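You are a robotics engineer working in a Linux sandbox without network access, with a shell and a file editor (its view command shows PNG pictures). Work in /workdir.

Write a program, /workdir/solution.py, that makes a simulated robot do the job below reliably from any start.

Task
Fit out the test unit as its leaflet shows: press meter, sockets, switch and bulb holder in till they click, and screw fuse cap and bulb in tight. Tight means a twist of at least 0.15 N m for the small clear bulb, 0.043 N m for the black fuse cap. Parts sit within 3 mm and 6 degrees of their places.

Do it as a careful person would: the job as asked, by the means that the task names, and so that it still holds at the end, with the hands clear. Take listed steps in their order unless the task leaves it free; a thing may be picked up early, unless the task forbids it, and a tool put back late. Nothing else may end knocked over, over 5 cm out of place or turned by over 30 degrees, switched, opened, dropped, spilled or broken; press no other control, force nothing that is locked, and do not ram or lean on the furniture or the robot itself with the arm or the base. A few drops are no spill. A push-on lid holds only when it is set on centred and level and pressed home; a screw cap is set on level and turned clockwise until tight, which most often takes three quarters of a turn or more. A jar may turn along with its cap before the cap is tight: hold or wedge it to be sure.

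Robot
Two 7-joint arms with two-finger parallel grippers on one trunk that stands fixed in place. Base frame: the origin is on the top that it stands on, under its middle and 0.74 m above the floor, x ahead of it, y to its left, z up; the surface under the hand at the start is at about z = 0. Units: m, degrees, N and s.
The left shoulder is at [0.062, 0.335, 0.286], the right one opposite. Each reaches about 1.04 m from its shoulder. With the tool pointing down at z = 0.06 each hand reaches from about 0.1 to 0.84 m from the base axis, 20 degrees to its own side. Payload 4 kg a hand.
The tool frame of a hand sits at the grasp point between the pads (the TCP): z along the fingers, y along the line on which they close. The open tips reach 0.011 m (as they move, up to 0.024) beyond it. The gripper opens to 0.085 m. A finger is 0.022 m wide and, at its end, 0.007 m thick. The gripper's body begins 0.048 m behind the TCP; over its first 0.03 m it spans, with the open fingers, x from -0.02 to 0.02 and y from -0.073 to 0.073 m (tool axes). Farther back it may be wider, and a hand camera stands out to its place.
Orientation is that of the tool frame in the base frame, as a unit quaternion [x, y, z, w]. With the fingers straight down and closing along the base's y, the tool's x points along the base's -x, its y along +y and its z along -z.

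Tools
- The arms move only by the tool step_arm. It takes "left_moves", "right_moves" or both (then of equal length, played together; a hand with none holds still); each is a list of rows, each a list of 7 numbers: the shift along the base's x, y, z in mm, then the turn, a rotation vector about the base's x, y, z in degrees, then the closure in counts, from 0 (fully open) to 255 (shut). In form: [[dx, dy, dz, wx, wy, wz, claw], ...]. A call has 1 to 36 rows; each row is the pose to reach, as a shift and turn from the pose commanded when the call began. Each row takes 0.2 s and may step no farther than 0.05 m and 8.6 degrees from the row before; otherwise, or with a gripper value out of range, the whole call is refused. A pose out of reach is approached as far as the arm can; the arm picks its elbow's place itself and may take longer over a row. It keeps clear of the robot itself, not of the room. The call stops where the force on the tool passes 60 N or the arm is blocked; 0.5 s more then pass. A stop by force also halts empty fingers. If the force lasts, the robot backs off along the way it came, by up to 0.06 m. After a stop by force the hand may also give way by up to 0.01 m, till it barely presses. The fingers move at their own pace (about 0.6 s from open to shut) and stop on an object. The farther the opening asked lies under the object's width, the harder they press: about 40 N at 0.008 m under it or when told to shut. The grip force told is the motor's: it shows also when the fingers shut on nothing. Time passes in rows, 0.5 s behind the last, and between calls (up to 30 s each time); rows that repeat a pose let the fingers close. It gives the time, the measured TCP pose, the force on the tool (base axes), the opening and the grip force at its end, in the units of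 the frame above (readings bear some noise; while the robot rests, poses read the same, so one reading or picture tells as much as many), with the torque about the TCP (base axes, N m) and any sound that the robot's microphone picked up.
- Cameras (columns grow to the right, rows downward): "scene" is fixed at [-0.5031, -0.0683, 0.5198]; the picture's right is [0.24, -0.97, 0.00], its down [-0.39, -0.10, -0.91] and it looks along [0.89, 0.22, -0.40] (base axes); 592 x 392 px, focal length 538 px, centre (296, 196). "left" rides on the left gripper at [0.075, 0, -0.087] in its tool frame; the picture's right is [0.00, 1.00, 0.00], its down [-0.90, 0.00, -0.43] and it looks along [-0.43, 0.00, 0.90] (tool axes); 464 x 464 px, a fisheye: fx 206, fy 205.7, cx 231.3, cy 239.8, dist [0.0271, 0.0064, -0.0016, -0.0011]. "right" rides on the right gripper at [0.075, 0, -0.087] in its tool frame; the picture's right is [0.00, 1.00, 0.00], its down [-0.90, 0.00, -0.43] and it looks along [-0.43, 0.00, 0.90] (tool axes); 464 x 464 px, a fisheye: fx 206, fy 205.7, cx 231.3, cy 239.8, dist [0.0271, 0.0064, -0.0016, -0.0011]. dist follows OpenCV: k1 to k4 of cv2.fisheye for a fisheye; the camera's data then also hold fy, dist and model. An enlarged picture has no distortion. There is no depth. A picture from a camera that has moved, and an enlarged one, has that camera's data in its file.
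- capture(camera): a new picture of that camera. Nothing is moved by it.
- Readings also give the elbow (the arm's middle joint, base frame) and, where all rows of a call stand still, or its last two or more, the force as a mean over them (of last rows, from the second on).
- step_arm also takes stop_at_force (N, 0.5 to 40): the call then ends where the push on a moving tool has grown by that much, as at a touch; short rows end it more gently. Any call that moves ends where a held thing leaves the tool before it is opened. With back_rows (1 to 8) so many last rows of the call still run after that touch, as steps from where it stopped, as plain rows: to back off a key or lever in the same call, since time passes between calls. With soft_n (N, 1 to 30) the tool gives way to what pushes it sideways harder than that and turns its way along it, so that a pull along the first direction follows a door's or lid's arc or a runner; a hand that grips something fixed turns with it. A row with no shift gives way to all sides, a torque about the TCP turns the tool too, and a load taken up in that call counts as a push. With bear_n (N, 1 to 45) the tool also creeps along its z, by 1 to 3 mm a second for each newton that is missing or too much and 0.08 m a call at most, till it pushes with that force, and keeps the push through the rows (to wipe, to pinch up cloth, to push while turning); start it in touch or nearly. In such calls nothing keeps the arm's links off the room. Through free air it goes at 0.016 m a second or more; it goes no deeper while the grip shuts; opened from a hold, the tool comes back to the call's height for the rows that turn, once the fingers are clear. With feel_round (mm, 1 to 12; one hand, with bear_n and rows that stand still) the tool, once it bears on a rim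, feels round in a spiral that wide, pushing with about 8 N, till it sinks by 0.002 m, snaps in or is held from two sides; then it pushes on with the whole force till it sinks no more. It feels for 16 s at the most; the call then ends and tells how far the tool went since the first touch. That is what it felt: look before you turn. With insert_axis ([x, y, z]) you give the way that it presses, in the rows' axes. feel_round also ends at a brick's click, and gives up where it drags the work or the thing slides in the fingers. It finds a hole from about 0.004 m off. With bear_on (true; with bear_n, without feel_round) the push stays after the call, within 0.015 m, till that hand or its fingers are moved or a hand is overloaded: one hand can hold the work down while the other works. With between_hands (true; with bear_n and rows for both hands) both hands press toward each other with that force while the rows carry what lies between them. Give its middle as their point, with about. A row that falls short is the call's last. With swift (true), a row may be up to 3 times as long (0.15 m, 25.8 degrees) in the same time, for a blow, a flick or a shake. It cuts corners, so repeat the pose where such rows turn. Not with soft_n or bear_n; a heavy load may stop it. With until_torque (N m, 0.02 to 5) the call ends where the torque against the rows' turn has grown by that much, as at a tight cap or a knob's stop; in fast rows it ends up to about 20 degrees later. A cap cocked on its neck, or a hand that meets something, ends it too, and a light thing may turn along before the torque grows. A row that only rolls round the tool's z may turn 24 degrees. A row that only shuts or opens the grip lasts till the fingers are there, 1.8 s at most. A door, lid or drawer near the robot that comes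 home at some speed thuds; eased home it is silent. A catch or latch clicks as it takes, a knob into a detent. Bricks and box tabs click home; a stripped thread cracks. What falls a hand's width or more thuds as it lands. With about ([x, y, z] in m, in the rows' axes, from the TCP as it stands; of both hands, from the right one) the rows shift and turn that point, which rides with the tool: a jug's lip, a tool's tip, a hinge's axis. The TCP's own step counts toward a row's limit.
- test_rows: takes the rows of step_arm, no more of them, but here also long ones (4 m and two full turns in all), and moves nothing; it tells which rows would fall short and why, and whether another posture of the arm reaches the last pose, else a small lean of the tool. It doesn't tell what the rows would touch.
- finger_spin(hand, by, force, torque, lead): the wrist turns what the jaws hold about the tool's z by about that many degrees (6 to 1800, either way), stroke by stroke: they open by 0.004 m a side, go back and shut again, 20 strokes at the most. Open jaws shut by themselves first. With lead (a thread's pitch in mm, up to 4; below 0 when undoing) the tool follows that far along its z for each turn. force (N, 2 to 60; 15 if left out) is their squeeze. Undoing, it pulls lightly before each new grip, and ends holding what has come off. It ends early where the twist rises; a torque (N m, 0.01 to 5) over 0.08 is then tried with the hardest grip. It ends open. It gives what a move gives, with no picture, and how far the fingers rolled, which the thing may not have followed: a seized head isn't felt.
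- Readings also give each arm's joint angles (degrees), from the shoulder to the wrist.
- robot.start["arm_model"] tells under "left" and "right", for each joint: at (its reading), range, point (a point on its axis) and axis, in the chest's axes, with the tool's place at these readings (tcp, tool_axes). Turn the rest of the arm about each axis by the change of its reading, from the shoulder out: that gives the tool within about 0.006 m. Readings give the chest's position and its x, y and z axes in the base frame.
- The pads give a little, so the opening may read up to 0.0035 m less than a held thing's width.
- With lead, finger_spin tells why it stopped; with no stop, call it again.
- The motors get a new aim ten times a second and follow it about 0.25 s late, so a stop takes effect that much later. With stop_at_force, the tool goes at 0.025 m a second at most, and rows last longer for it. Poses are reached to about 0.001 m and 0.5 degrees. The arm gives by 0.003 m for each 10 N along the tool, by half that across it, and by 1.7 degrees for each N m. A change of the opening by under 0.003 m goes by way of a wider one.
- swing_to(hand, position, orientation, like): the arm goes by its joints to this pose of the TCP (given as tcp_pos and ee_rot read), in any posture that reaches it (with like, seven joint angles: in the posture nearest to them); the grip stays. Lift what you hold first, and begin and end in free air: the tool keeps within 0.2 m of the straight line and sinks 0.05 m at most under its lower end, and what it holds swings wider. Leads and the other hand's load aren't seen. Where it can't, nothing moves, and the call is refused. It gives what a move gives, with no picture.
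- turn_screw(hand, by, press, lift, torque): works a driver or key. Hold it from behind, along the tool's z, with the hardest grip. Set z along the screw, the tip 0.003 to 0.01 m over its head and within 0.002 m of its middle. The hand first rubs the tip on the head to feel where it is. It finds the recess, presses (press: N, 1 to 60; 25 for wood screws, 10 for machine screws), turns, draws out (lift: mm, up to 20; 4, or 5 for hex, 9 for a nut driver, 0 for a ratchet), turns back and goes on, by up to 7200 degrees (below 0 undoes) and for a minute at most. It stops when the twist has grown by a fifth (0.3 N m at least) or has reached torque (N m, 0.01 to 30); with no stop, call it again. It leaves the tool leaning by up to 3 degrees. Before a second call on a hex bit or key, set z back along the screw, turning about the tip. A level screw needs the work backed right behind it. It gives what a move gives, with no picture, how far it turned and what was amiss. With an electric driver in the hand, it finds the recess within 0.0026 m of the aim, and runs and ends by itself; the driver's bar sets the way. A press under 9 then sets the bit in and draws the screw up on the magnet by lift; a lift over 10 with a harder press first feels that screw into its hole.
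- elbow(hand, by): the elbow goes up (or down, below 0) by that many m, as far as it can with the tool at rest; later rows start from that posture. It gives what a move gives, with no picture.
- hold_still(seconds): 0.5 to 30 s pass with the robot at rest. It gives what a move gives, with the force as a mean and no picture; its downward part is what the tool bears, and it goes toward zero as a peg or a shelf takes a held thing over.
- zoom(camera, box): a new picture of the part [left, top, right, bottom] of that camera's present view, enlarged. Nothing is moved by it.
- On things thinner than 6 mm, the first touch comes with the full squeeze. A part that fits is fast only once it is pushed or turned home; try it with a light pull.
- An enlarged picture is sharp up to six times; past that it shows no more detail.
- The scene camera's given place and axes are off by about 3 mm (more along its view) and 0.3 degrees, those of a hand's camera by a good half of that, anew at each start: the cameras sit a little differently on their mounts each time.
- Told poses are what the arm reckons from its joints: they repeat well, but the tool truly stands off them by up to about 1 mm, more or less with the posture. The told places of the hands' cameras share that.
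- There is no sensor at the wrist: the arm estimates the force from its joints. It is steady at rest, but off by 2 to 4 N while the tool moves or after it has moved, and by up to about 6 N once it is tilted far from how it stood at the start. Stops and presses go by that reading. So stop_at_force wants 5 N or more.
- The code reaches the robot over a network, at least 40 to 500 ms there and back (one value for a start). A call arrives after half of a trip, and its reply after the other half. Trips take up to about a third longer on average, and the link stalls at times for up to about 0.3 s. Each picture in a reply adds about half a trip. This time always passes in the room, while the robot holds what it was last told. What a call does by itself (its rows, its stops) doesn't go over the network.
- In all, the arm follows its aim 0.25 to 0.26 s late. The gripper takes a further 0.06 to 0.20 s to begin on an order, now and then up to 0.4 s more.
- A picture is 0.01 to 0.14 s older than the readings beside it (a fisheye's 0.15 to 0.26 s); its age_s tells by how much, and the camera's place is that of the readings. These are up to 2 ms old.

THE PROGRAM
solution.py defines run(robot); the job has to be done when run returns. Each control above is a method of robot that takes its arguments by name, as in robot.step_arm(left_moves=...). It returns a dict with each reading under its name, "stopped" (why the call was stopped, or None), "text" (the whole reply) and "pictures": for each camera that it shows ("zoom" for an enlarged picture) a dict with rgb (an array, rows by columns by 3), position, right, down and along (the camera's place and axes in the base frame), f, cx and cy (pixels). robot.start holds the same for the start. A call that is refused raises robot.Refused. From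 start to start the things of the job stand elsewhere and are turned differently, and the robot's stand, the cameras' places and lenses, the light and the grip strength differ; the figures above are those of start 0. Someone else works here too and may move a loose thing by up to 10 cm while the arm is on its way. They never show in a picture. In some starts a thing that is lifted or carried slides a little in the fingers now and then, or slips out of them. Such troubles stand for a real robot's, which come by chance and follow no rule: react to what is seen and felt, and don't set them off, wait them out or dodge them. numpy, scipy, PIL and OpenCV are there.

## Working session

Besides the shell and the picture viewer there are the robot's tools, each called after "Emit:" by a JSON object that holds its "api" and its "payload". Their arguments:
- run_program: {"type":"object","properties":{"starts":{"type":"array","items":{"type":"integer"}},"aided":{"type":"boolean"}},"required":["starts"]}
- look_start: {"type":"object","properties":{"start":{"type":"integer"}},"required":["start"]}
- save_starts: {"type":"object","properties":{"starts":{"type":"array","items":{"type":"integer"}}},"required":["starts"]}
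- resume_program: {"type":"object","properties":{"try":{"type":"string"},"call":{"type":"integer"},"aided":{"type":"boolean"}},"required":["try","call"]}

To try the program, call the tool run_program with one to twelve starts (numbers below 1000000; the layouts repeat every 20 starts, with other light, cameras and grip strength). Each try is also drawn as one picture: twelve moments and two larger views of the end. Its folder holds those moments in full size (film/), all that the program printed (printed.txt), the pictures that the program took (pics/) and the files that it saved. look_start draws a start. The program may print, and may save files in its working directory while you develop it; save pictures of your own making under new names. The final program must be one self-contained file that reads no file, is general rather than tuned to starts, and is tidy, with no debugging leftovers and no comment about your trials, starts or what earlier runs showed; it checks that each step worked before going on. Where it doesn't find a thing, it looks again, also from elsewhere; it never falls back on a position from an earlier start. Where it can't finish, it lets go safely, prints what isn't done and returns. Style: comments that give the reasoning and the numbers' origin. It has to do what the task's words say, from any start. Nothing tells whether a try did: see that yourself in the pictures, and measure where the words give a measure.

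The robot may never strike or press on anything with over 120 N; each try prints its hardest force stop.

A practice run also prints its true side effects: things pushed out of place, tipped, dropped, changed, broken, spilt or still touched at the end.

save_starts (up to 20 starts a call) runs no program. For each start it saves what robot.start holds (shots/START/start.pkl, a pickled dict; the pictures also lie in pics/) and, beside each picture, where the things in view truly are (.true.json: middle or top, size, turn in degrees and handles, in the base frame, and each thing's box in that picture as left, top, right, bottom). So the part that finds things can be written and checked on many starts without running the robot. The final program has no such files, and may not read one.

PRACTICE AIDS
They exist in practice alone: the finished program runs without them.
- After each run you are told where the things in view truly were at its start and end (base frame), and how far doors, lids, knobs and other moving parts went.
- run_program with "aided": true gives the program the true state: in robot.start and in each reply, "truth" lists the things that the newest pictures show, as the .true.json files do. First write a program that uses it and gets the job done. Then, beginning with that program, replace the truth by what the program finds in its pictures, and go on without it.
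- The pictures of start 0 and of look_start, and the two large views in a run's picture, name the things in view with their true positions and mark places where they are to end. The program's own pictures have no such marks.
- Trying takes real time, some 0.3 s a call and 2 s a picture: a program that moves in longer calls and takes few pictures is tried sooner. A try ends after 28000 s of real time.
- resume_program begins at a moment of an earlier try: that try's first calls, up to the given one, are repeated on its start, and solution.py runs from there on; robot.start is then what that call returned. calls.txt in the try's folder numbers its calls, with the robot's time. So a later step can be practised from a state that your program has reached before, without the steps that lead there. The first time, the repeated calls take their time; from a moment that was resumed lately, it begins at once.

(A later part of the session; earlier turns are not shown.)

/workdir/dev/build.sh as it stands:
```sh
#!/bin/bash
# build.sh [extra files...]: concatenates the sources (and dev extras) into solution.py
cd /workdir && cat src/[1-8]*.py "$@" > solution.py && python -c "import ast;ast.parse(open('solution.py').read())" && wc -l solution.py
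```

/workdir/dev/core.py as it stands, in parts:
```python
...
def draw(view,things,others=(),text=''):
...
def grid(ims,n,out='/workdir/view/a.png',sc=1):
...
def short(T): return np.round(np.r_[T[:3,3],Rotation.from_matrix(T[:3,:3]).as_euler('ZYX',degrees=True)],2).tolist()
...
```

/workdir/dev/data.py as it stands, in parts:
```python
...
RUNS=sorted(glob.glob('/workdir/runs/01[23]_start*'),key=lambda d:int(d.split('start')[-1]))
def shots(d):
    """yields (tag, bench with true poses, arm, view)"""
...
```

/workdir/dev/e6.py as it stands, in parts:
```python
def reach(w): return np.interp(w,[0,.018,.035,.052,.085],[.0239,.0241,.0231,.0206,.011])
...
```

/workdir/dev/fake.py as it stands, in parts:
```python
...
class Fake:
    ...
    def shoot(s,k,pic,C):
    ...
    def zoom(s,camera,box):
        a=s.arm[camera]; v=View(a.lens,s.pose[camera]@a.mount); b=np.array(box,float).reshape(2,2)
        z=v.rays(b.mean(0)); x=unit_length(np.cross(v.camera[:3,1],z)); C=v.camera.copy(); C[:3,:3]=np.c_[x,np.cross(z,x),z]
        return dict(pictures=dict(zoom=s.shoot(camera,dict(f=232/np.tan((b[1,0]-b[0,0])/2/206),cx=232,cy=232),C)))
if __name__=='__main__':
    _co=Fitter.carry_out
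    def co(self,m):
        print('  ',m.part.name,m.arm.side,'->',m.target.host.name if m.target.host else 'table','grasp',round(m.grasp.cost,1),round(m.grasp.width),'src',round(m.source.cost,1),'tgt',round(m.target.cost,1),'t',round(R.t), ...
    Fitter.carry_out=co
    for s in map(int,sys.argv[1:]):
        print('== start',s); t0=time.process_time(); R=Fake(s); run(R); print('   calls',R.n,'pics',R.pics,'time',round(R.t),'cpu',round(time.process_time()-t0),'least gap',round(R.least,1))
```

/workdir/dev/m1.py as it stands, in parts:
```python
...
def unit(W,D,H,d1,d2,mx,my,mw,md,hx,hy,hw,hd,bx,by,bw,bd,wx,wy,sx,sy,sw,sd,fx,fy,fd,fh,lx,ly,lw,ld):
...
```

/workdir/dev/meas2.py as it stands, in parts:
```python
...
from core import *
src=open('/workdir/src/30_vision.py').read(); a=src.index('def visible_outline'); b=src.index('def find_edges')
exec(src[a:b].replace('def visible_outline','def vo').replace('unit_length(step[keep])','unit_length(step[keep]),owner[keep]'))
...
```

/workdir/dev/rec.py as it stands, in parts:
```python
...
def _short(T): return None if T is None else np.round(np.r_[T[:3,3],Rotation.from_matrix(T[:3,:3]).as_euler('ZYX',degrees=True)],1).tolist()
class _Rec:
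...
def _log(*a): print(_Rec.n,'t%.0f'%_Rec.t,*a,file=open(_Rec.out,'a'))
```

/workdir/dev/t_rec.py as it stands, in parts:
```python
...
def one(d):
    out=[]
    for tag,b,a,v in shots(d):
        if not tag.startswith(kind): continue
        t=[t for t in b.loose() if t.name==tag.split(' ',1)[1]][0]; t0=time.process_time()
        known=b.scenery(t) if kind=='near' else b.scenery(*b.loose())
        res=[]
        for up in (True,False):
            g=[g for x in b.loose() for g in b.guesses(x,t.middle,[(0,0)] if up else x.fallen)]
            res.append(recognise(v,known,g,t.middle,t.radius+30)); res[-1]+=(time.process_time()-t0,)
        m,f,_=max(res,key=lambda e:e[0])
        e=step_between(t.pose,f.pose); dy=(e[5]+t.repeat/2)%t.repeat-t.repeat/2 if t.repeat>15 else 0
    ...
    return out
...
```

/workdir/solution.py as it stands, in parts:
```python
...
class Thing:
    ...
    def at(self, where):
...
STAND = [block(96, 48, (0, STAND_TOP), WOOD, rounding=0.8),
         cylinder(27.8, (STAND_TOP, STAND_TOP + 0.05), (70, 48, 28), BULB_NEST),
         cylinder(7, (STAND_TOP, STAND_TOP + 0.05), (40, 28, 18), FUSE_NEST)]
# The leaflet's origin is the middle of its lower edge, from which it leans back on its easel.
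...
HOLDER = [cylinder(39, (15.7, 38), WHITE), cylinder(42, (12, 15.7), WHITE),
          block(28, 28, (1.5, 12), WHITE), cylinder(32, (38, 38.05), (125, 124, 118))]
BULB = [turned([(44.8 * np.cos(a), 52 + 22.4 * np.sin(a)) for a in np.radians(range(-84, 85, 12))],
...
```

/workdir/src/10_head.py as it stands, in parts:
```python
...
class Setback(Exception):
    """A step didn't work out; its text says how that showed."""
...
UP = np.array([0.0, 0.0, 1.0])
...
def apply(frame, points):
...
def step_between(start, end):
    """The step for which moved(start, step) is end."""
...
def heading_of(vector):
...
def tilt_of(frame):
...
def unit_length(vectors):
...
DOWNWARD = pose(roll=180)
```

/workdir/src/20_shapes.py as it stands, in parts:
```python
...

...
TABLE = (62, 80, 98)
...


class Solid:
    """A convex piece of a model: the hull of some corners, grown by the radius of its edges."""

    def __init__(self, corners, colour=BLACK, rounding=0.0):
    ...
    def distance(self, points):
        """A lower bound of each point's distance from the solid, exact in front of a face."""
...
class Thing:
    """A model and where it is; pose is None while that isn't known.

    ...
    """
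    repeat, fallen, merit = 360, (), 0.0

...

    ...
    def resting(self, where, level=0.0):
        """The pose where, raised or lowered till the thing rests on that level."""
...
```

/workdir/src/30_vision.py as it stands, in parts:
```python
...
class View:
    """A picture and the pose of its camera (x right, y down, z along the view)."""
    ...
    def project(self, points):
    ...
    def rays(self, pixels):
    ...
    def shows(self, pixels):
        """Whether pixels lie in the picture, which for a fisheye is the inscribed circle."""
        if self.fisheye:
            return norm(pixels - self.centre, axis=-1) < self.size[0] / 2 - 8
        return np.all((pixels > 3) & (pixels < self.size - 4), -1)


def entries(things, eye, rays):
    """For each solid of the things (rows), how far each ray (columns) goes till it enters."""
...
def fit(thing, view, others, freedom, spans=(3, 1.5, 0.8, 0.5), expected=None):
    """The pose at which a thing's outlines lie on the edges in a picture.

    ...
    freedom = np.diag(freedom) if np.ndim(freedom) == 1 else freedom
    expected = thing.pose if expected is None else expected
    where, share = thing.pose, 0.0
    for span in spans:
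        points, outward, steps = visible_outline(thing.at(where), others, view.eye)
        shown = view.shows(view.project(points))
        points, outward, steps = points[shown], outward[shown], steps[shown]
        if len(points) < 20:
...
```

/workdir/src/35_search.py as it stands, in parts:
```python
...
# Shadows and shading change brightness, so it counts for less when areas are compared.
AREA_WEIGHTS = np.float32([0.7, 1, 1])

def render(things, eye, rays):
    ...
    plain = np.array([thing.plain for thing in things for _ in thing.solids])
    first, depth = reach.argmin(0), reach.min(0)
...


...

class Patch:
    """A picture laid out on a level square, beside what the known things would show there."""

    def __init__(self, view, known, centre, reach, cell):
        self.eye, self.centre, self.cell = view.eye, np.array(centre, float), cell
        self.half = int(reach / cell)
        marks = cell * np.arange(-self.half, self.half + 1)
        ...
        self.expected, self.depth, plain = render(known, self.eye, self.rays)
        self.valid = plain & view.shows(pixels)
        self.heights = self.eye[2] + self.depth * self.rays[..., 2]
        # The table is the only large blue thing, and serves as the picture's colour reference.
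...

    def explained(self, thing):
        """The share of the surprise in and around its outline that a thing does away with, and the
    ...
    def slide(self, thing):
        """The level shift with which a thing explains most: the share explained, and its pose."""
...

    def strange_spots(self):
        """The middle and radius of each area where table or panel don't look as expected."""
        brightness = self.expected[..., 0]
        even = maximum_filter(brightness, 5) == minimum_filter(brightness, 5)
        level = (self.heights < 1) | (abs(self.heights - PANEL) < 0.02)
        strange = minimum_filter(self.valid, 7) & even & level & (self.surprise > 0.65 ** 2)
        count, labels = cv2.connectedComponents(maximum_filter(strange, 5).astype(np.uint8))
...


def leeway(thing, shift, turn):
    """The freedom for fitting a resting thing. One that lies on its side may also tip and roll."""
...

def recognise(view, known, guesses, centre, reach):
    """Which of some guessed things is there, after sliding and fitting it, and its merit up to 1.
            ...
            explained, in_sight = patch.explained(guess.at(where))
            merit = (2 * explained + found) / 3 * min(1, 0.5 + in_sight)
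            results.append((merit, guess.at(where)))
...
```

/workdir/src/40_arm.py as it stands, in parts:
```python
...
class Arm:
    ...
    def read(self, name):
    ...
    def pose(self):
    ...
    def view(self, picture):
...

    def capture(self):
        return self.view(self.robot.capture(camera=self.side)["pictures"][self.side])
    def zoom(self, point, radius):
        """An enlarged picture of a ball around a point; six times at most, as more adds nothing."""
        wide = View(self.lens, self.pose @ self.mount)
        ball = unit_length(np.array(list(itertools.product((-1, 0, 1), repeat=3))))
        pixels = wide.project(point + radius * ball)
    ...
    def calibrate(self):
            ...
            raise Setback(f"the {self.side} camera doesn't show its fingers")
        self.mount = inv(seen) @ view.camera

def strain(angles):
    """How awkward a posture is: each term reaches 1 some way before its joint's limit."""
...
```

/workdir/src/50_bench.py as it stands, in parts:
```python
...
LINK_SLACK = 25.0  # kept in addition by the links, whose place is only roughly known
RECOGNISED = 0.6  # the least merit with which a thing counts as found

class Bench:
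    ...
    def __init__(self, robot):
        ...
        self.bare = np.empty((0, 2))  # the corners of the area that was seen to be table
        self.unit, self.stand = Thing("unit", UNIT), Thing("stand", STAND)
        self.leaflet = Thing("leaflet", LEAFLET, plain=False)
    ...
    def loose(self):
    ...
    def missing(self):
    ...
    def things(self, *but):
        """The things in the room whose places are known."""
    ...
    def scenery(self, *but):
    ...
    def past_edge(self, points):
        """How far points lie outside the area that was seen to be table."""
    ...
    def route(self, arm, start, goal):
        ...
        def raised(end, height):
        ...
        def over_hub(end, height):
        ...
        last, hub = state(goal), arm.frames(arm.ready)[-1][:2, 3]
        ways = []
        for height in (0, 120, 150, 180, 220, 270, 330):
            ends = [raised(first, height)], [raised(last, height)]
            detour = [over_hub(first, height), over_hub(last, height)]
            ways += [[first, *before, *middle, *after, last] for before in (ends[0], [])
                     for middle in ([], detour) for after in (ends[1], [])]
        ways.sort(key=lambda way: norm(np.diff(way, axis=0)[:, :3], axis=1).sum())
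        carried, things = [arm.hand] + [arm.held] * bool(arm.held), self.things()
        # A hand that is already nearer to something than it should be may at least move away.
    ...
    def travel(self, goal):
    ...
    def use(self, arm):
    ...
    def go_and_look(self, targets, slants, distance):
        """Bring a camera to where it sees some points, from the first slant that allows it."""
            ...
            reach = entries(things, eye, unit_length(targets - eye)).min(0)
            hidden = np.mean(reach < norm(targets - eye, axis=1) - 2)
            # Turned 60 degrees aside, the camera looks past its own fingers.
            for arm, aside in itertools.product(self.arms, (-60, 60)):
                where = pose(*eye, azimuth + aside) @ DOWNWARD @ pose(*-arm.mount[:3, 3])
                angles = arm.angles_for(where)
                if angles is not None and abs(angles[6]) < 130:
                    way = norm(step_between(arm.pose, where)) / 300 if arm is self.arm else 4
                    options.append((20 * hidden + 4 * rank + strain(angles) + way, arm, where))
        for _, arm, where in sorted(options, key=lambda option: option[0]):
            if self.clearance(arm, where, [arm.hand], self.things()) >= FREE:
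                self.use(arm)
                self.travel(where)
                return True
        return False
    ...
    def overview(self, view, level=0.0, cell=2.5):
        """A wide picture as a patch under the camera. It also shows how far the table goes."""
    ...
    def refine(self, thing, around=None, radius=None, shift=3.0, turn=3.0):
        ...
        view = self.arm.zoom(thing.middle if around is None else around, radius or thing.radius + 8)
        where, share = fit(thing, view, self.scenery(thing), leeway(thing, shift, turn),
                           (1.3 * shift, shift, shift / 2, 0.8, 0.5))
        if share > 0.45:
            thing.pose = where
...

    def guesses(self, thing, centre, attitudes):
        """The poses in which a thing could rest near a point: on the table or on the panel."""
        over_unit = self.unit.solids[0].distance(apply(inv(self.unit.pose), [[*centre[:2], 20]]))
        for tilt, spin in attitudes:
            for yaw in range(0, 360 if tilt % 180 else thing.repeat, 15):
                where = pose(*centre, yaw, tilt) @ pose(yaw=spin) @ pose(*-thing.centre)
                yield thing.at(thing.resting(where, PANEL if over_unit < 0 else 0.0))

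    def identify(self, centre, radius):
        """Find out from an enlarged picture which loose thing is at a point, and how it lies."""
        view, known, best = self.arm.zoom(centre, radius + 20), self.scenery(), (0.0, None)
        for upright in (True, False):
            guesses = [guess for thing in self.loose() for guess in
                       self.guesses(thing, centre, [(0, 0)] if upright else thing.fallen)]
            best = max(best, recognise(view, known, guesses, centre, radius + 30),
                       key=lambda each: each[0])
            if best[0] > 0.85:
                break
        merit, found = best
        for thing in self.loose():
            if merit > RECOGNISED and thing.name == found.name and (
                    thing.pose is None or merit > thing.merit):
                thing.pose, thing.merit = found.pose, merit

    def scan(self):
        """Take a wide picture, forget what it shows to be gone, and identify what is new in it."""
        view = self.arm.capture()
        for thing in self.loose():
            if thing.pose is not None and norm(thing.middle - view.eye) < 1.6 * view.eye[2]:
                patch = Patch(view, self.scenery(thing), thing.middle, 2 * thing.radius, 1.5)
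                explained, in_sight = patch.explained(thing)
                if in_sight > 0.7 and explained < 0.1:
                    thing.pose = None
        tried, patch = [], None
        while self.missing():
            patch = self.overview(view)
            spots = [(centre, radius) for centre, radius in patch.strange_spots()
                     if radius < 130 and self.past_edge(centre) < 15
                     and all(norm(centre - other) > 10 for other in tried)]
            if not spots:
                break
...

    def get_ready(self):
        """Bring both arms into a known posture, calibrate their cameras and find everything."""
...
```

```bash
cd /workdir && python - <<'EOF'
import re
s=open('src/20_shapes.py').read()
a=s.index('# Typical RGB'); b=s.index('class Solid')
s=s[:a]+'''# Typical RGB values of faces that look upward. They are only compared in log colour and against
# the table in the same picture, so brightness and colour cast don't matter.
TABLE = (62, 80, 98)
BLACK = (46, 49, 52)
WHITE = (170, 176, 175)
BEIGE = (167, 167, 151)
GREEN = (73, 94, 83)
RED = (148, 48, 45)
BRASS = (155, 133, 62)
PALE_BLUE = (105, 127, 143)
GLASS = (110, 119, 120)
CREAM = (140, 143, 132)
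STEEL = (125, 142, 155)
WOOD = (129, 105, 73)
BROWN = (36, 27, 17)
GREY = (85, 88, 88)
PAPER = (170, 172, 170)


'''+s[b:]
open('src/20_shapes.py','w').write(s)
s=open('src/25_models.py').read()
s=s.replace('(70, 48, 28)','BROWN').replace('(40, 28, 18)','BROWN').replace('(125, 124, 118)','GREY')
open('src/25_models.py','w').write(s)
s=open('src/35_search.py').read()
s=s.replace('''    first, depth = reach.argmin(0), reach.min(0)
    return colours[first] * AREA_WEIGHTS, depth, plain[first] & np.isfinite(depth)
''','''    first, depth = reach.argmin(0), reach.min(0)
    # The light comes from above: upright faces are about half as bright as level ones.
    slopes = np.gradient(rays * np.minimum(depth, 1e4)[..., None], axis=(0, 1))
    shade = (1 - abs(unit_length(np.cross(*slopes))[..., 2:])) * [0.65, 0, 0]
    return (colours[first] - shade) * AREA_WEIGHTS, depth, plain[first] & np.isfinite(depth)
''')
open('src/35_search.py','w').write(s)
EOF
export OMP_NUM_THREADS=1 OPENBLAS_NUM_THREADS=1; python dev/t_rec.py near 2;  python dev/t_rec.py far 2; sed -i 's/np.float32(\[0.7, 1, 1\])/np.float32([0.45, 1, 1])/' src/35_search.py; python dev/t_rec.py near 2;  python dev/t_rec.py far 2
```

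```text
meter 8 / 8 merit min/med 0.73 0.79 lead 0.15 0.29 yaw rms 0.4 cpu [0.9  4.68]
black socket 7 / 8 merit min/med 0.78 0.83 lead 0.10 0.18 yaw rms 0.4 cpu [1.26 5.45]
white socket 8 / 8 merit min/med 0.84 0.87 lead 0.13 0.22 yaw rms 0.3 cpu [1.08 4.98]
switch 8 / 8 merit min/med 0.66 0.87 lead 0.20 0.28 yaw rms 0.7 cpu [0.88 4.54]
fuse cap 8 / 8 merit min/med 0.62 0.81 lead 0.03 0.13 yaw rms 0.0 cpu [0.75 4.47]
bulb holder 8 / 8 merit min/med 0.92 0.94 lead 0.14 0.16 yaw rms 0.5 cpu [1.14 5.25]
bulb 8 / 8 merit min/med 0.74 0.82 lead 0.11 0.20 yaw rms 0.0 cpu [0.97 4.4 ]
28 black socket: up fuse cap 0.27 fallen fuse cap 75 0.44 dyaw 44 d 30.3
stand 8 / 8 merit min/med 0.97 0.98 lead 0.31 0.51 yaw rms 0.2 cpu [0.69 3.62]
meter 8 / 8 merit min/med 0.54 0.76 lead 0.03 0.27 yaw rms 0.6 cpu [0.86 4.26]
black socket 6 / 8 merit min/med 0.70 0.77 lead 0.07 0.12 yaw rms 0.5 cpu [1.06 4.73]
white socket 8 / 8 merit min/med 0.77 0.82 lead 0.01 0.03 yaw rms 0.5 cpu [1.03 4.7 ]
switch 6 / 8 merit min/med 0.83 0.86 lead 0.11 0.23 yaw rms 0.4 cpu [0.86 4.33]
fuse cap 8 / 8 merit min/med 0.80 0.83 lead 0.15 0.19 yaw rms 0.0 cpu [0.73 3.93]
bulb holder 7 / 8 merit min/med 0.83 0.87 lead 0.10 0.12 yaw rms 0.7 cpu [1.02 4.52]
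bulb 8 / 8 merit min/med 0.83 0.85 lead 0.13 0.18 yaw rms 0.0 cpu [0.97 3.94]
26 black socket: up black socket 0.72 fallen black socket 82 0.74 dyaw 8 d 7.3
26 switch: up fuse cap 0.40 fallen switch 180 0.51 dyaw 0 d 6.0
34 switch: up black socket 0.53 fallen fuse cap 75 0.57 dyaw -46 d 24.7
34 bulb holder: up bulb holder 0.88 fallen bulb holder 92 0.78 dyaw -6 d 7.8
36 black socket: up switch 0.45 fallen switch 82 0.41 dyaw 79 d 6.9
meter 8 / 8 merit min/med 0.74 0.79 lead 0.11 0.26 yaw rms 0.4 cpu [0.91 4.47]
black socket 7 / 8 merit min/med 0.78 0.84 lead 0.10 0.17 yaw rms 0.4 cpu [1.09 4.73]
white socket 8 / 8 merit min/med 0.85 0.87 lead 0.09 0.18 yaw rms 0.3 cpu [1.03 4.73]
switch 8 / 8 merit min/med 0.66 0.87 lead 0.20 0.28 yaw rms 0.7 cpu [0.87 4.26]
fuse cap 8 / 8 merit min/med 0.60 0.81 lead 0.03 0.12 yaw rms 0.0 cpu [0.73 4.21]
bulb holder 8 / 8 merit min/med 0.93 0.95 lead 0.13 0.15 yaw rms 0.5 cpu [1.07 4.94]
bulb 8 / 8 merit min/med 0.76 0.85 lead 0.12 0.22 yaw rms 0.0 cpu [0.95 4.2 ]
28 black socket: up fuse cap 0.34 fallen fuse cap 75 0.50 dyaw 44 d 30.6
stand 8 / 8 merit min/med 0.98 0.98 lead 0.30 0.50 yaw rms 0.2 cpu [0.56 2.9 ]
meter 7 / 8 merit min/med 0.69 0.78 lead 0.04 0.26 yaw rms 0.5 cpu [0.66 3.3 ]
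black socket 6 / 8 merit min/med 0.74 0.78 lead 0.05 0.10 yaw rms 0.6 cpu [0.88 3.86]
white socket 7 / 8 merit min/med 0.81 0.83 lead 0.00 0.01 yaw rms 0.5 cpu [0.83 3.58]
switch 6 / 8 merit min/med 0.83 0.87 lead 0.11 0.22 yaw rms 0.6 cpu [0.59 3.14]
fuse cap 8 / 8 merit min/med 0.83 0.85 lead 0.15 0.18 yaw rms 0.0 cpu [0.55 3.04]
bulb holder 7 / 8 merit min/med 0.85 0.88 lead 0.08 0.10 yaw rms 0.7 cpu [0.74 3.29]
bulb 8 / 8 merit min/med 0.85 0.87 lead 0.15 0.18 yaw rms 0.0 cpu [0.67 2.84]
26 black socket: up black socket 0.72 fallen black socket 82 0.75 dyaw -9 d 5.9
26 switch: up fuse cap 0.42 fallen switch 180 0.53 dyaw 0 d 6.0
34 switch: up switch 0.58 fallen fuse cap 75 0.60 dyaw 39 d 21.7
34 bulb holder: up bulb holder 0.91 fallen bulb holder 92 0.82 dyaw -6 d 7.8
36 black socket: up switch 0.47 fallen fuse cap 76 0.60 dyaw 42 d 9.5
38 meter: up meter 0.45 fallen fuse cap 75 0.53 dyaw 8 d 16.5
38 white socket: up white socket 0.78 fallen bulb holder 86 0.80 dyaw 69 d 8.6
```

```bash
cd /workdir && sed -i 's/np.float32(\[0.45, 1, 1\])/np.float32([0.7, 1, 1])/' src/35_search.py && cat > /tmp/t8.py <<'EOF'
exec(open('/workdir/dev/data.py').read())
ims=[]
for s,want in ((28,'near black socket'),(28,'near fuse cap'),(26,'far switch'),(36,'far white socket')):
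    for tag,b,a,v in shots([d for d in RUNS if d.endswith(str(s))][0]):
        if tag==want:
            t=[t for t in b.loose() if t.name==tag.split(' ',1)[1]][0]; known=b.scenery(t)
            w,sh=fit(t,v,known,leeway(t,4,3),(6,4,2,1,.5)); p=Patch(v,known,t.middle,t.radius+30,1.0)
            print(tag,sh,p.explained(t.at(w)),short(a.pose))
            ims.append(draw(v,[t.at(w)],known))
            ims.append(cv2.resize(np.dstack([np.clip(p.surprise*100,0,255)*p.valid,np.clip(p.surprise*100,0,255)*p.valid,~p.valid*100]).astype(np.uint8),(464,464)))
grid(ims,4,sc=.7)
EOF
python /tmp/t8.py
```

```text
near black socket 0.8591065292096219 (np.float64(0.13156817720749384), np.float64(0.9961119751166407)) [109.1, 149.4, 133.2, 140.23, 0.08, -179.78]
near fuse cap 0.6724137931034483 (np.float64(0.5946097329818143), np.float64(1.0)) [164.8, 69.4, 126.5, 79.77, 0.19, 179.41]
far switch 0.6015625 (np.float64(0.1364470518603374), np.float64(0.9305555555555556)) [348.2, 13.8, 330.2, 50.05, 0.26, 179.99]
far white socket 0.6793478260869565 (np.float64(0.8562669709309312), np.float64(1.0)) [348.1, 13.6, 330.3, 50.16, 0.21, -179.9]
```

View /workdir/view/a.png

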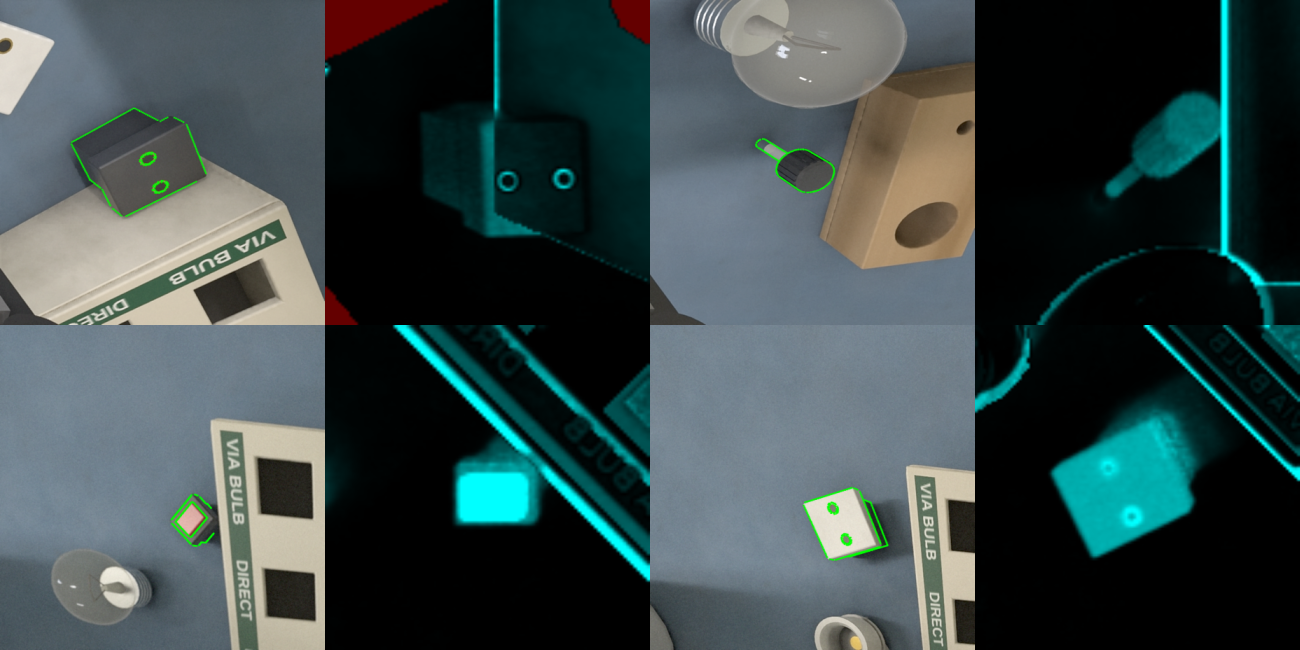

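```bash
cd /workdir && python - <<'EOF'
s=open('src/35_search.py').read()
s=s.replace('''        self.valid = plain & view.shows(pixels)
''','''        # Things measured from elsewhere may show 3 mm off, so their borders tell nothing.
        border, brightness = 2 * int(3 / cell + 0.5) + 1, self.expected[..., 0]
        even = maximum_filter(brightness, border) - minimum_filter(brightness, border) < 0.1
        self.valid = even & plain & view.shows(pixels)
''')
s=s.replace('''        brightness = self.expected[..., 0]
        even = maximum_filter(brightness, 5) == minimum_filter(brightness, 5)
        level''','''        level''').replace("minimum_filter(self.valid, 7) & even & level","minimum_filter(self.valid, 3) & level")
s=s.replace("merit = (2 * explained + found) / 3 *","merit = (explained + found) / 2 *")
open('src/35_search.py','w').write(s)
EOF
export OMP_NUM_THREADS=1 OPENBLAS_NUM_THREADS=1; python dev/t_rec.py near 2;  python dev/t_rec.py far 2
```

```text
meter 8 / 8 merit min/med 0.72 0.77 lead 0.21 0.27 yaw rms 0.4 cpu [0.7  3.82]
black socket 7 / 8 merit min/med 0.80 0.86 lead 0.12 0.22 yaw rms 0.4 cpu [0.89 4.08]
white socket 8 / 8 merit min/med 0.83 0.86 lead 0.12 0.25 yaw rms 0.3 cpu [1.03 4.43]
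switch 8 / 8 merit min/med 0.67 0.83 lead 0.19 0.31 yaw rms 0.7 cpu [0.82 4.  ]
fuse cap 8 / 8 merit min/med 0.75 0.79 lead 0.10 0.17 yaw rms 0.0 cpu [0.68 3.94]
bulb holder 8 / 8 merit min/med 0.91 0.94 lead 0.18 0.20 yaw rms 0.5 cpu [0.92 4.46]
bulb 8 / 8 merit min/med 0.75 0.81 lead 0.11 0.24 yaw rms 0.0 cpu [0.81 3.75]
28 black socket: up fuse cap 0.22 fallen fuse cap 93 0.32 dyaw 67 d 16.6
stand 8 / 8 merit min/med 0.97 0.98 lead 0.36 0.53 yaw rms 0.2 cpu [0.6  3.06]
meter 8 / 8 merit min/med 0.55 0.74 lead 0.02 0.22 yaw rms 0.6 cpu [0.77 3.56]
black socket 6 / 8 merit min/med 0.68 0.78 lead 0.07 0.16 yaw rms 0.5 cpu [0.92 4.01]
white socket 7 / 8 merit min/med 0.76 0.81 lead 0.01 0.04 yaw rms 0.5 cpu [0.89 3.92]
switch 7 / 8 merit min/med 0.55 0.81 lead 0.03 0.14 yaw rms 0.4 cpu [0.71 3.51]
fuse cap 8 / 8 merit min/med 0.79 0.83 lead 0.18 0.23 yaw rms 0.0 cpu [0.59 3.46]
bulb holder 7 / 8 merit min/med 0.84 0.88 lead 0.12 0.15 yaw rms 0.7 cpu [0.85 3.77]
bulb 8 / 8 merit min/med 0.80 0.83 lead 0.16 0.21 yaw rms 0.0 cpu [0.79 3.38]
26 black socket: up black socket 0.71 fallen black socket 82 0.72 dyaw 8 d 7.3
26 switch: up black socket 0.36 fallen switch 180 0.56 dyaw 0 d 6.5
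34 bulb holder: up bulb holder 0.88 fallen bulb holder 92 0.74 dyaw -6 d 7.8
36 black socket: up switch 0.44 fallen switch 180 0.43 dyaw -57 d 7.8
38 white socket: up white socket 0.73 fallen bulb holder 86 0.74 dyaw 69 d 8.6
```

```bash
cd /workdir && python - <<'EOF'
s=open('src/50_bench.py').read()
def rep(a,b):
    global s
    assert s.count(a)==1,a
    s=s.replace(a,b)
rep('''        self.unit, self.stand = Thing("unit"''','''        self.viewpoints = []
        self.unit, self.stand = Thing("unit"''')
rep('''        ways = []
        for height in (0, 120, 150, 180, 220, 270, 330):
            ends = [raised(first, height)], [raised(last, height)]
            detour = [over_hub(first, height), over_hub(last, height)]
            ways += [[first, *before, *middle, *after, last] for before in (ends[0], [])
                     for middle in ([], detour) for after in (ends[1], [])]
        ways.sort(key=lambda way: norm(np.diff(way, axis=0)[:, :3], axis=1).sum())
''','''        # If it can, the hand stays above wherever a loose thing may have been moved to.
        ways = []
        for floor in (OVERHEAD, 0):
            ways += sorted(
                ([first, raised(first, up), *middle, raised(last, down), last]
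                 for height in (OVERHEAD, 180, 220, 270, 330)
                 for middle in ([], [over_hub(first, height), over_hub(last, height)])
                 for up, down in itertools.product({floor, height}, repeat=2)),
                key=lambda way: norm(np.diff(way, axis=0)[:, :3], axis=1).sum())
''')
rep('''RECOGNISED = 0.6 ''','''OVERHEAD = 130.0  # a height of the TCP at which the fingers pass over any loose thing
RECOGNISED = 0.6 ''')
rep('''            hidden = np.mean(reach < norm(targets - eye, axis=1) - 2)
''','''            hidden = np.mean(reach < norm(targets - eye, axis=1) - 2)
            # Things show best against the table, and looking again helps only from elsewhere.
            cluttered = np.mean(eye[2] + reach * unit_length(targets - eye)[:, 2] > 1)
            stale = sum(norm(eye - used) < 150 and norm(centre - seen) < 30
                        for used, seen in self.viewpoints)
            cost = 20 * hidden + 3 * cluttered + 5 * stale + 4 * rank
''')
rep('''options.append((20 * hidden + 4 * rank + strain(angles) + way, arm, where))
        for _, arm, where in sorted''','''options.append((cost + strain(angles) + way, arm, where, eye))
        for _, arm, where, eye in sorted''')
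rep('''                self.use(arm)
                self.travel(where)
''','''                self.viewpoints.append((eye, centre))
                self.use(arm)
                self.travel(where)
''')
a=s.index('    def guesses'); b=s.index('    def get_ready')
s=s[:a]+'''    def guesses(self, thing, centre, attitudes):
        """The poses in which a thing could rest near a point: in a hole, or on what is there."""
        ground = [each for each in (self.table, self.unit, self.stand)
                  if each.pose is not None and each is not thing]
        levels = [100 - entries(ground, np.r_[centre[:2], 100], -UP[None]).min()]
        for host, hole in ((self.unit, thing.seat), (self.stand, thing.nest)):
            if hole is not None and host.pose is not None:
                if norm((host.pose @ hole)[:2, 3] - centre[:2]) < 25:
                    levels.append(hole[2, 3] + 2)
        for level, (tilt, spin) in itertools.product(levels, attitudes):
            for yaw in range(0, 360 if tilt % 180 else thing.repeat, 15):
                where = pose(*centre, yaw, tilt) @ pose(yaw=spin) @ pose(*-thing.centre)
                yield thing.at(thing.resting(where, level))

    def identify(self, centre, radius):
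        """Find out from an enlarged picture which loose thing is at a point, and how it lies."""
        view, loose = self.arm.zoom(centre, radius + 20), self.loose()
        patch = Patch(view, self.scenery(), centre, radius + 30, max(1.0, (radius + 30) / 55))
        merit, found = patch.recognise(
            [guess for thing in loose for guess in self.guesses(thing, centre, [(0, 0)])])
        fallen = patch.recognise(
            [guess for thing in loose if merit < 0.8 or thing.name == found.name
             for guess in self.guesses(thing, centre, thing.fallen)])
        # Of the many fallen poses one may match a little better by chance.
        if fallen[0] - 0.04 > merit:
            merit, found = fallen
        thing = next(thing for thing in loose if thing.name == found.name)
        if merit < RECOGNISED or (
                thing.pose is not None and merit < thing.merit and not self.is_gone(thing)):
            return False
        thing.pose, thing.merit = found.pose, merit
        return True

    def is_gone(self, thing, view=None):
        """Whether a picture plainly shows that a thing is no longer where it was."""
        if not self.arm.wide_view().shows_point(thing.middle):
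            return False
        view = view or self.arm.zoom(thing.middle, thing.radius + 20)
        others = self.scenery(thing)
        explained, in_sight = Patch(view, others, thing.middle, 2 * thing.radius, 1.5).explained(thing)
        return (in_sight > 0.5 and explained < 0.1
                and fit(thing, view, others, leeway(thing, 3, 3), (4, 3, 1.5, 0.5))[1] < 0.45)

    def scan(self):
        """Take a wide picture, forget what it shows to be gone, and identify what is new in it.

        Gives the places that look strange and where nothing was recognised.
        """
        view, puzzles = self.arm.capture(), []
        for thing in self.loose():
            if thing.pose is not None and self.is_gone(thing, view) and self.is_gone(thing):
                thing.pose = None
        # Each thing that is recognised leaves the rest of the picture easier to tell apart.
        for _ in range(16):
            spots = [(centre, radius) for centre, radius in self.overview(view).strange_spots()
                     if radius < 130 and self.past_edge(centre) < 15
                     and all(norm(centre - other) > 15 for other in puzzles)]
            if not spots:
                break
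            centre, radius = min(spots, key=lambda spot: norm(spot[0] - view.eye))
            if not self.identify(centre, radius):
                puzzles.append(centre)
        return puzzles

    def search(self):
        """Look over the table, from here and then at what is puzzling or hidden, till all is found."""
        grid = itertools.product(range(-200, 801, 20), range(-800, 801, 20), [10.0])
        unseen = np.array([point for point in grid if norm(point) < 850])
        for thing in self.things(*self.parts):
            for solid in thing.solids:
                unseen = unseen[solid.distance(apply(inv(thing.pose), unseen)) > 5]
        puzzles, visited = [], []
        for _ in range(16):
            puzzles += self.scan()
            if not self.missing():
                return
            view = self.arm.wide_view()
            reach = norm(unseen - view.eye, axis=1)
            in_sight = entries(self.scenery(), view.eye, unit_length(unseen - view.eye)).min(0) > reach
            # Beyond 45 degrees from the vertical a small part is easily overlooked.
            unseen = unseen[~(in_sight & view.shows_point(unseen) & (reach < 1.4 * view.eye[2]))]
            while True:
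                left = unseen[self.past_edge(unseen) < 20]
                if puzzles:
                    targets = puzzles.pop(0)[None]
                    if any(norm(targets - other) < 30 for other in visited):
                        continue
                    visited.append(targets)
                elif len(left):
                    # Parts are laid out around the unit, so hidden places near it come first.
                    close = norm(left[:, None] - left, axis=2) < 70
                    best = (close @ np.exp(-norm(left - self.unit.middle, axis=1) / 150)).argmax()
                    targets = left[close[best]]
                    unseen = unseen[norm(unseen - left[best], axis=1) >= 70]
                else:
                    return
                if self.go_and_look(targets, (20, 35, 5), 350):
                    break

'''+s[b:]
open('src/50_bench.py','w').write(s)

s=open('src/35_search.py').read()
a=s.index('def recognise(')
s=s[:a]
lee=s[s.index('def leeway'):]; s=s[:s.index('def leeway')]
s=s.replace('class Patch:',lee+'class Patch:')
rep('''        self.eye, self.centre, self.cell = view.eye, np.array(centre, float), cell
''','''        self.view, self.eye, self.known = view, view.eye, known
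        self.centre, self.cell = np.array(centre, float), cell
''')
rep('''    def strange_spots''','''    def recognise(self, guesses):
        """The merit, up to 1, of the best of some guessed things, and that thing, slid and fitted.

        Areas tell the things apart; edges tell by small details which way up and round they lie.
        """
        slid = sorted([(*self.slide(guess), guess) for guess in guesses], key=lambda each: -each[0])
        results = []
        for share, where, guess in slid[:8]:
            if share > slid[0][0] - 0.15:
                where, found = fit(guess.at(where), self.view, self.known, leeway(guess, 4, 8))
                explained, in_sight = self.explained(guess.at(where))
                results.append(((explained + found) / 2 * min(1, 0.5 + in_sight), guess.at(where)))
        return max(results, key=lambda each: each[0], default=(-1.0, None))

    def strange_spots''')
open('src/35_search.py','w').write(s)

s=open('src/30_vision.py').read()
rep('''        """Whether pixels lie in the picture, which for a fisheye is the inscribed circle."""
        if self.fisheye:
            return norm(pixels - self.centre, axis=-1) < self.size[0] / 2 - 8
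        return np.all((pixels > 3) & (pixels < self.size - 4), -1)
''','''        """Whether pixels lie in the picture. A fisheye's rim can't be enlarged and is left out."""
        if self.fisheye:
            return norm(pixels - self.centre, axis=-1) < 0.46 * self.size[0]
        return np.all((pixels > 3) & (pixels < self.size - 4), -1)

    def shows_point(self, points):
        return self.shows(self.project(points))
''')
rep("view.shows(view.project(points))","view.shows_point(points)")
open('src/30_vision.py','w').write(s)

s=open('src/40_arm.py').read()
rep('''        wide = View(self.lens, self.pose @ self.mount)
''','''        wide = self.wide_view()
''')
rep('''    def capture(self):''','''    def wide_view(self):
        """The geometry of the whole picture that the camera would take now."""
        return View(self.lens, self.pose @ self.mount)

    def capture(self):''')
open('src/40_arm.py','w').write(s)
s=open('src/20_shapes.py').read()
rep("repeat, fallen, merit = 360, (), 0.0","repeat, fallen, merit, seat, nest = 360, (), 0.0, None, None")
open('src/20_shapes.py','w').write(s)
s=open('dev/t_rec.py').read()
rep("recognise(v,known,g,t.middle,t.radius+30)","Patch(v,known,t.middle,t.radius+30,max(1,(t.radius+30)/55)).recognise(g)")
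open('dev/t_rec.py','w').write(s)
EOF
cat > dev/hooks.py <<'EOF'
def _wrap(cls,name,after=None,before=None):
    f=getattr(cls,name)
    def g(self,*a,**k):
        c=before(self,*a,**k) if before else None
        r=f(self,*a,**k)
        if after: after(self,r,c,*a,**k)
        return r
    setattr(cls,name,g)
_wrap(Patch,'recognise',lambda s,r,c,g: r[1] is not None and _log('   rec',s.centre.round(),r[1].name,'%.2f'%r[0],_short(r[1].pose)))
_wrap(Bench,'refine',lambda s,r,c,t,*a,**k:_log('  refine',t.name,r,'%.2f'%_fit_last[0],step_between(c,t.pose)),lambda s,t,*a,**k:t.pose)
_wrap(Bench,'scan',lambda s,r,c:_log(' scan puzzles',np.round(r).tolist(),'missing',[t.name for t in s.missing()]))
_wrap(Bench,'is_gone',lambda s,r,c,t,*a:r and _log('  gone',t.name))
_wrap(Bench,'go_and_look',None,lambda s,t,*a:_log(' look at',t.mean(0).round()))
_wrap(Bench,'find_unit',lambda s,r,c:_log(' unit',r,_short(s.unit.pose),_short(s.leaflet.pose)))
_wrap(Arm,'calibrate',lambda s,r,c:_log(' mount',s.side,step_between(s.told_mount,s.mount)))
_wrap(Fitter,'measure_held',lambda s,r,c:_log('  held',step_between(c,s.bench.arm.held.pose)),lambda s:s.bench.arm.held.pose)
_wrap(Fitter,'carry_out',None,lambda s,m:_log('MOVE',m.part.name,m.arm.side,'->',m.target.host.name if m.target.host else 'table',_short(m.target.where),'grasp %.1f w %.0f/%d src %.1f tgt %.1f'%(m.grasp.cost,m.grasp.width,m.grasp.opening,m.source.cost,m.target.cost),_short(m.grasp.hold@DOWNWARD)))
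_fit,_fit_last=fit,[0]
def fit(*a,**k):
    r=_fit(*a,**k); _fit_last[0]=r[1]; return r
_init=Setback.__init__
def _sb(s,*a): _init(s,*a); _log('SETBACK',*a)
Setback.__init__=_sb
_run=run
def run(robot,save=True):
    try: _run(_Rec(robot,save))
    except Exception: _log('CRASH',_tb.format_exc()); raise
EOF
python - <<'EOF'
s=open('/workdir/dev/fake.py').read()
s=s[:s.index("if __name__")]+'''if __name__=='__main__':
    exec(open('/workdir/dev/rec.py').read()); exec(open('/workdir/dev/hooks.py').read())
    for s in map(int,sys.argv[1:]):
        _Rec.out=f'/tmp/fake{s}.log'; open(_Rec.out,'w'); _Rec.n=0
        print('== start',s); t0=time.process_time(); R=Fake(s); run(R,False); print('   calls',R.n,'pics',R.pics,'time',round(R.t),'cpu',round(time.process_time()-t0),'least gap',round(R.least,1),'moves',[' '.join(l.split('[')[0].split()[3:]) for l in open(_Rec.out) if 'MOVE' in l and '> unit' not in l],flush=True)
'''
open('/workdir/dev/fake.py','w').write(s)
EOF
export OMP_NUM_THREADS=1 OPENBLAS_NUM_THREADS=1; timeout 550 python dev/fake.py 0 2>&1 | tail -30; grep -v '  \. ' /tmp/fake0.log | cut -c1-170 | head -70
```

```text
== start 0
Stopping: the test unit and its leaflet were not found
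Not fitted: meter, black socket, white socket, switch, fuse cap, bulb holder, bulb
   calls 9 pics 10 time 30 cpu 15 least gap 5 moves []
3 t3  mount left [  0.2  -0.   -0.4  -0.  -14.4  -0. ]
6 t18  mount right [  0.2   0.   -0.4   1.3 -14.6   0.4]
8 t18   refine unit False 0.15 [0. 0. 0. 0. 0. 0.]
8 t18  unit False None None
11 t21   refine unit False 0.39 [0. 0. 0. 0. 0. 0.]
11 t21  unit False None None
14 t23   refine unit False 0.09 [0. 0. 0. 0. 0. 0.]
14 t23  unit False None None
17 t27   refine unit False 0.13 [0. 0. 0. 0. 0. 0.]
17 t27  unit False None None
17 t27 SETBACK the test unit and its leaflet were not found
```

```bash
cd /workdir && sed -i 's/self.mount = inv(seen) @ view.camera/self.mount = inv(seen) @ hand @ self.mount/' src/40_arm.py && python - <<'EOF'
s=open('/workdir/dev/fake.py').read()
a=s.index("        z=v.rays(b.mean(0))"); b=s.index("if __name__")
s=s[:a]+'''        r=v.rays(np.array([[x,y] for x in np.linspace(*b[:,0],5) for y in np.linspace(*b[:,1],5)]))@v.camera[:3,:3]; q=r[:,:2]/r[:,2:]; f=464/np.ptp(q,axis=0).max(); c=232-f*(q.min(0)+q.max(0))/2
        return dict(pictures=dict(zoom=s.shoot(camera,dict(f=f,cx=c[0],cy=c[1]),v.camera)))
'''+s[b:]
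open('/workdir/dev/fake.py','w').write(s)
EOF
export OMP_NUM_THREADS=1 OPENBLAS_NUM_THREADS=1; timeout 550 python dev/fake.py 0 2>&1 | tail -30; grep -v '  \. ' /tmp/fake0.log | cut -c1-170 | head -70
```

```text
== start 0
All parts are fitted.
   calls 134 pics 75 time 475 cpu 92 least gap 2.0 moves ['bulb holder right -> table']
3 t3  mount left [ 0.2 -0.  -0.3  0.  -0.   0. ]
6 t18  mount right [ 0.2 -0.  -0.3 -0.   0.  -0. ]
8 t18   refine unit True 0.98 [ 1.5  1.5  0.6 -0.  -0.   0. ]
8 t18  unit True [326.9, 171.8, 0.6, -135.0, 0.0, 0.0] [388.0, 51.7, 0.7, -134.0, 0.0, 0.0]
10 t18    rec [184.  59.  15.] switch 0.98 [187.1, 59.2, 0.3, 110.6, 0.0, -0.0]
10 t18    rec [184.  59.  15.] switch 0.64 [163.4, 48.8, 9.7, 118.4, -4.5, 78.3]
11 t18    rec [208. -30.  15.] stand 0.99 [210.4, -29.6, 0.9, -134.9, -0.0, 0.0]
12 t18    rec [452. 292.  15.] white socket 0.95 [450.1, 286.2, 0.4, 72.0, -0.0, 0.0]
12 t18    rec [452. 292.  15.] white socket 0.66 [454.5, 302.8, 13.6, -115.3, 78.0, -8.5]
13 t18    rec [144. 223.  15.] bulb holder 0.97 [150.0, 220.3, -0.0, 44.2, -0.0, -0.0]
13 t18    rec [144. 223.  15.] bulb holder 0.81 [166.6, 209.4, 22.1, -47.5, 83.4, 165.4]
14 t18    rec [197. 291.  15.] black socket 0.93 [200.0, 288.2, 0.4, 129.1, -0.0, 0.0]
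14 t18    rec [197. 291.  15.] black socket 0.73 [211.6, 277.2, 15.7, -141.1, 0.2, 84.1]
15 t18    rec [ 202. -165.   15.] fuse cap 0.93 [205.9, -162.0, -0.1, 0.5, 0.0, -0.0]
15 t18    rec [ 202. -165.   15.] fuse cap 0.76 [183.4, -192.9, 2.7, 56.7, 74.3, 1.4]
16 t18    rec [80. 75. 15.] bulb 0.81 [104.0, 74.2, 0.1, 0.8, -0.0, 0.0]
16 t18    rec [80. 75. 15.] bulb 0.58 [128.3, 74.3, 11.6, -178.5, 78.0, 1.4]
16 t18  scan puzzles [] missing ['meter']
16 t18  look at [256. 224.  10.]
19 t26    rec [501. 396.  15.] meter 0.95 [496.9, 392.1, 0.8, -175.1, 0.0, -0.0]
19 t26    rec [501. 396.  15.] meter 0.59 [500.1, 395.9, 29.8, -174.9, -0.0, -180.0]
19 t26  scan puzzles [] missing []
19 t26  look at [481. 401.  27.]
21 t29    rec [497. 392.  16.] meter 0.94 [496.3, 392.0, 0.9, -175.0, 0.1, -0.0]
21 t29    rec [497. 392.  16.] meter 0.53 [499.0, 395.3, 30.4, 3.9, -0.0, 179.9]
22 t29  scan puzzles [] missing []
22 t29 MOVE meter left -> unit [390.5, 187.4, 36.6, -135.0, 0.0, 0.0] grasp 0.0 w 43/54 src 1.1 tgt 1.5 [-0.0, -0.0, 43.9, 180.0, 0.1, -0.0]
29 t46   refine meter True 0.91 [1.2 0.1 0.3 0.  0.1 0.1]
31 t49   refine meter True 0.86 [ 0.1  0.   0.  -0.   0.1 -0. ]
35 t55   held [-0.2 -0.   0.1 -0.  -0.4  0. ]
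36 t55   refine unit True 0.74 [ 0.1 -0.1  0.5 -0.  -0.  -0. ]
43 t67   refine unit True 0.83 [ 0.1  0.  -0.1  0.  -0.1  0. ]
44 t67   refine meter True 1.00 [ 0.1  0.1  0.3 -0.   0.  -0. ]
44 t67  look at [200. 288.  29.]
46 t69    rec [200. 288.  16.] black socket 0.91 [200.9, 287.9, 1.2, 129.0, -0.1, 0.0]
46 t69    rec [200. 288.  16.] black socket 0.76 [195.6, 288.5, 30.9, -51.7, 0.0, -180.0]
47 t69  scan puzzles [] missing []
47 t69 MOVE black socket right -> unit [352.4, 245.2, 37.0, -135.0, 0.1, 0.1] grasp 0.0 w 35/46 src 1.0 tgt 1.5 [0.0, 0.0, 45.1, -90.0, -0.0, -0.1]
54 t85   refine black socket True 0.98 [-0.4  0.6  0.4 -0.1  0.1  0. ]
56 t88   refine black socket True 0.99 [ 0.1  0.1 -0.1 -0.1  0.1  0. ]
60 t96   held [-0.2  0.  -0.1 -0.  -0.8  0. ]
61 t96   refine unit True 0.81 [-0.6  0.1  0.1  0.   0.1  0.1]
68 t107   refine unit True 0.88 [-0.  -0.1 -0.1 -0.   0.  -0.1]
69 t107   refine black socket True 1.00 [ 0.  -0.   1.  -0.  -0.   0.1]
69 t107  look at [450. 286.  29.]
71 t110    rec [450. 286.  16.] white socket 0.84 [448.8, 286.2, 1.4, 72.0, -0.0, -0.1]
71 t110    rec [450. 286.  16.] white socket 0.48 [465.1, 279.5, 15.1, -105.7, 2.1, 82.3]
72 t110   refine unit True 0.92 [-0.2  0.3  0.2 -0.  -0.  -0. ]
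73 t110  scan puzzles [] missing []
73 t110 MOVE white socket left -> unit [310.7, 204.6, 37.2, 45.0, 0.0, 0.0] grasp 0.0 w 39/50 src 1.6 tgt 2.1 [0.0, -0.0, 44.5, 0.0, 0.0, 0.1]
80 t126   refine white socket True 1.00 [ 1.4  0.5  0.3 -0.2  0.1  0.1]
82 t129   refine white socket True 0.97 [ 0.   0.1 -0.1 -0.2  0.1  0. ]
86 t136   held [-0.1  0.  -0.5 -0.  -1.  -0. ]
87 t136   refine unit True 0.75 [ 0.7 -0.4 -0.3  0.  -0.1 -0. ]
94 t147   refine unit True 0.96 [ 0.1  0.1  0.   0.  -0.  -0. ]
95 t147   refine white socket True 0.98 [-0.4 -0.4  1.  -0.   0.  -0. ]
95 t147  look at [187.  59.  17.]
97 t151    rec [187.  59.  14.] switch 0.95 [187.3, 59.0, 0.5, 111.0, 0.0, 0.0]
97 t151    rec [187.  59.  14.] switch 0.67 [154.4, 48.5, 9.9, 106.7, -2.6, 80.4]
98 t151  scan puzzles [] missing []
98 t151 MOVE switch right -> unit [276.0, 168.9, 42.9, 45.0, -0.1, -0.0] grasp 0.0 w 25/36 src 1.5 tgt 1.3 [-0.0, 0.0, 39.7, 0.0, -0.0, -0.0]
105 t166   refine switch True 0.82 [-0.5  0.5  0.6 -0.1 -0.   0.2]
107 t169   refine switch True 0.82 [-0.1  0.2  0.1 -0.2 -0.1 -0.3]
111 t176   held [-0.2 -0.   0.2  0.   0.   0.1]
112 t176   refine unit True 0.81 [-0.1 -0.1  0.   0.   0.   0. ]
119 t187   refine unit True 0.92 [ 0.1  0.1  0.  -0.   0.  -0. ]
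120 t187   refine switch True 0.77 [ 0.2  0.1  0.7  0.  -0.   0.1]
120 t187  look at [ 206. -162.   21.]
122 t190    rec [ 206. -162.   16.] fuse cap 0.93 [206.0, -162.3, 0.1, 0.2, -0.0, -0.0]
122 t190    rec [ 206. -162.   16.] fuse cap 0.67 [207.6, -159.5, 2.6, -119.7, 74.8, -0.6]
```

```bash
cd /workdir && python - <<'EOF'
s=open('src/50_bench.py').read()
def rep(a,b):
    global s
    assert s.count(a)==1,a
    s=s.replace(a,b)
rep('''        where, share = fit(thing, view, self.scenery(thing), leeway(thing, shift, turn),
                           (1.3 * shift, shift, shift / 2, 0.8, 0.5))
''','''        expected = thing.pose
        if tilt_of(expected) < 3 and abs(expected[2, 3]) < 3:  # it stands on the table
            expected = pose(*expected[:2, 3], 0, heading_of(expected[:3, 0]))
        where, share = fit(thing, view, self.scenery(thing), leeway(thing, shift, turn),
                           (1.3 * shift, shift, shift / 2, 0.8, 0.5), expected)
''')
open('src/50_bench.py','w').write(s)
EOF
dev/build.sh dev/rec.py dev/hooks.py
```

```text
1596 solution.py
```

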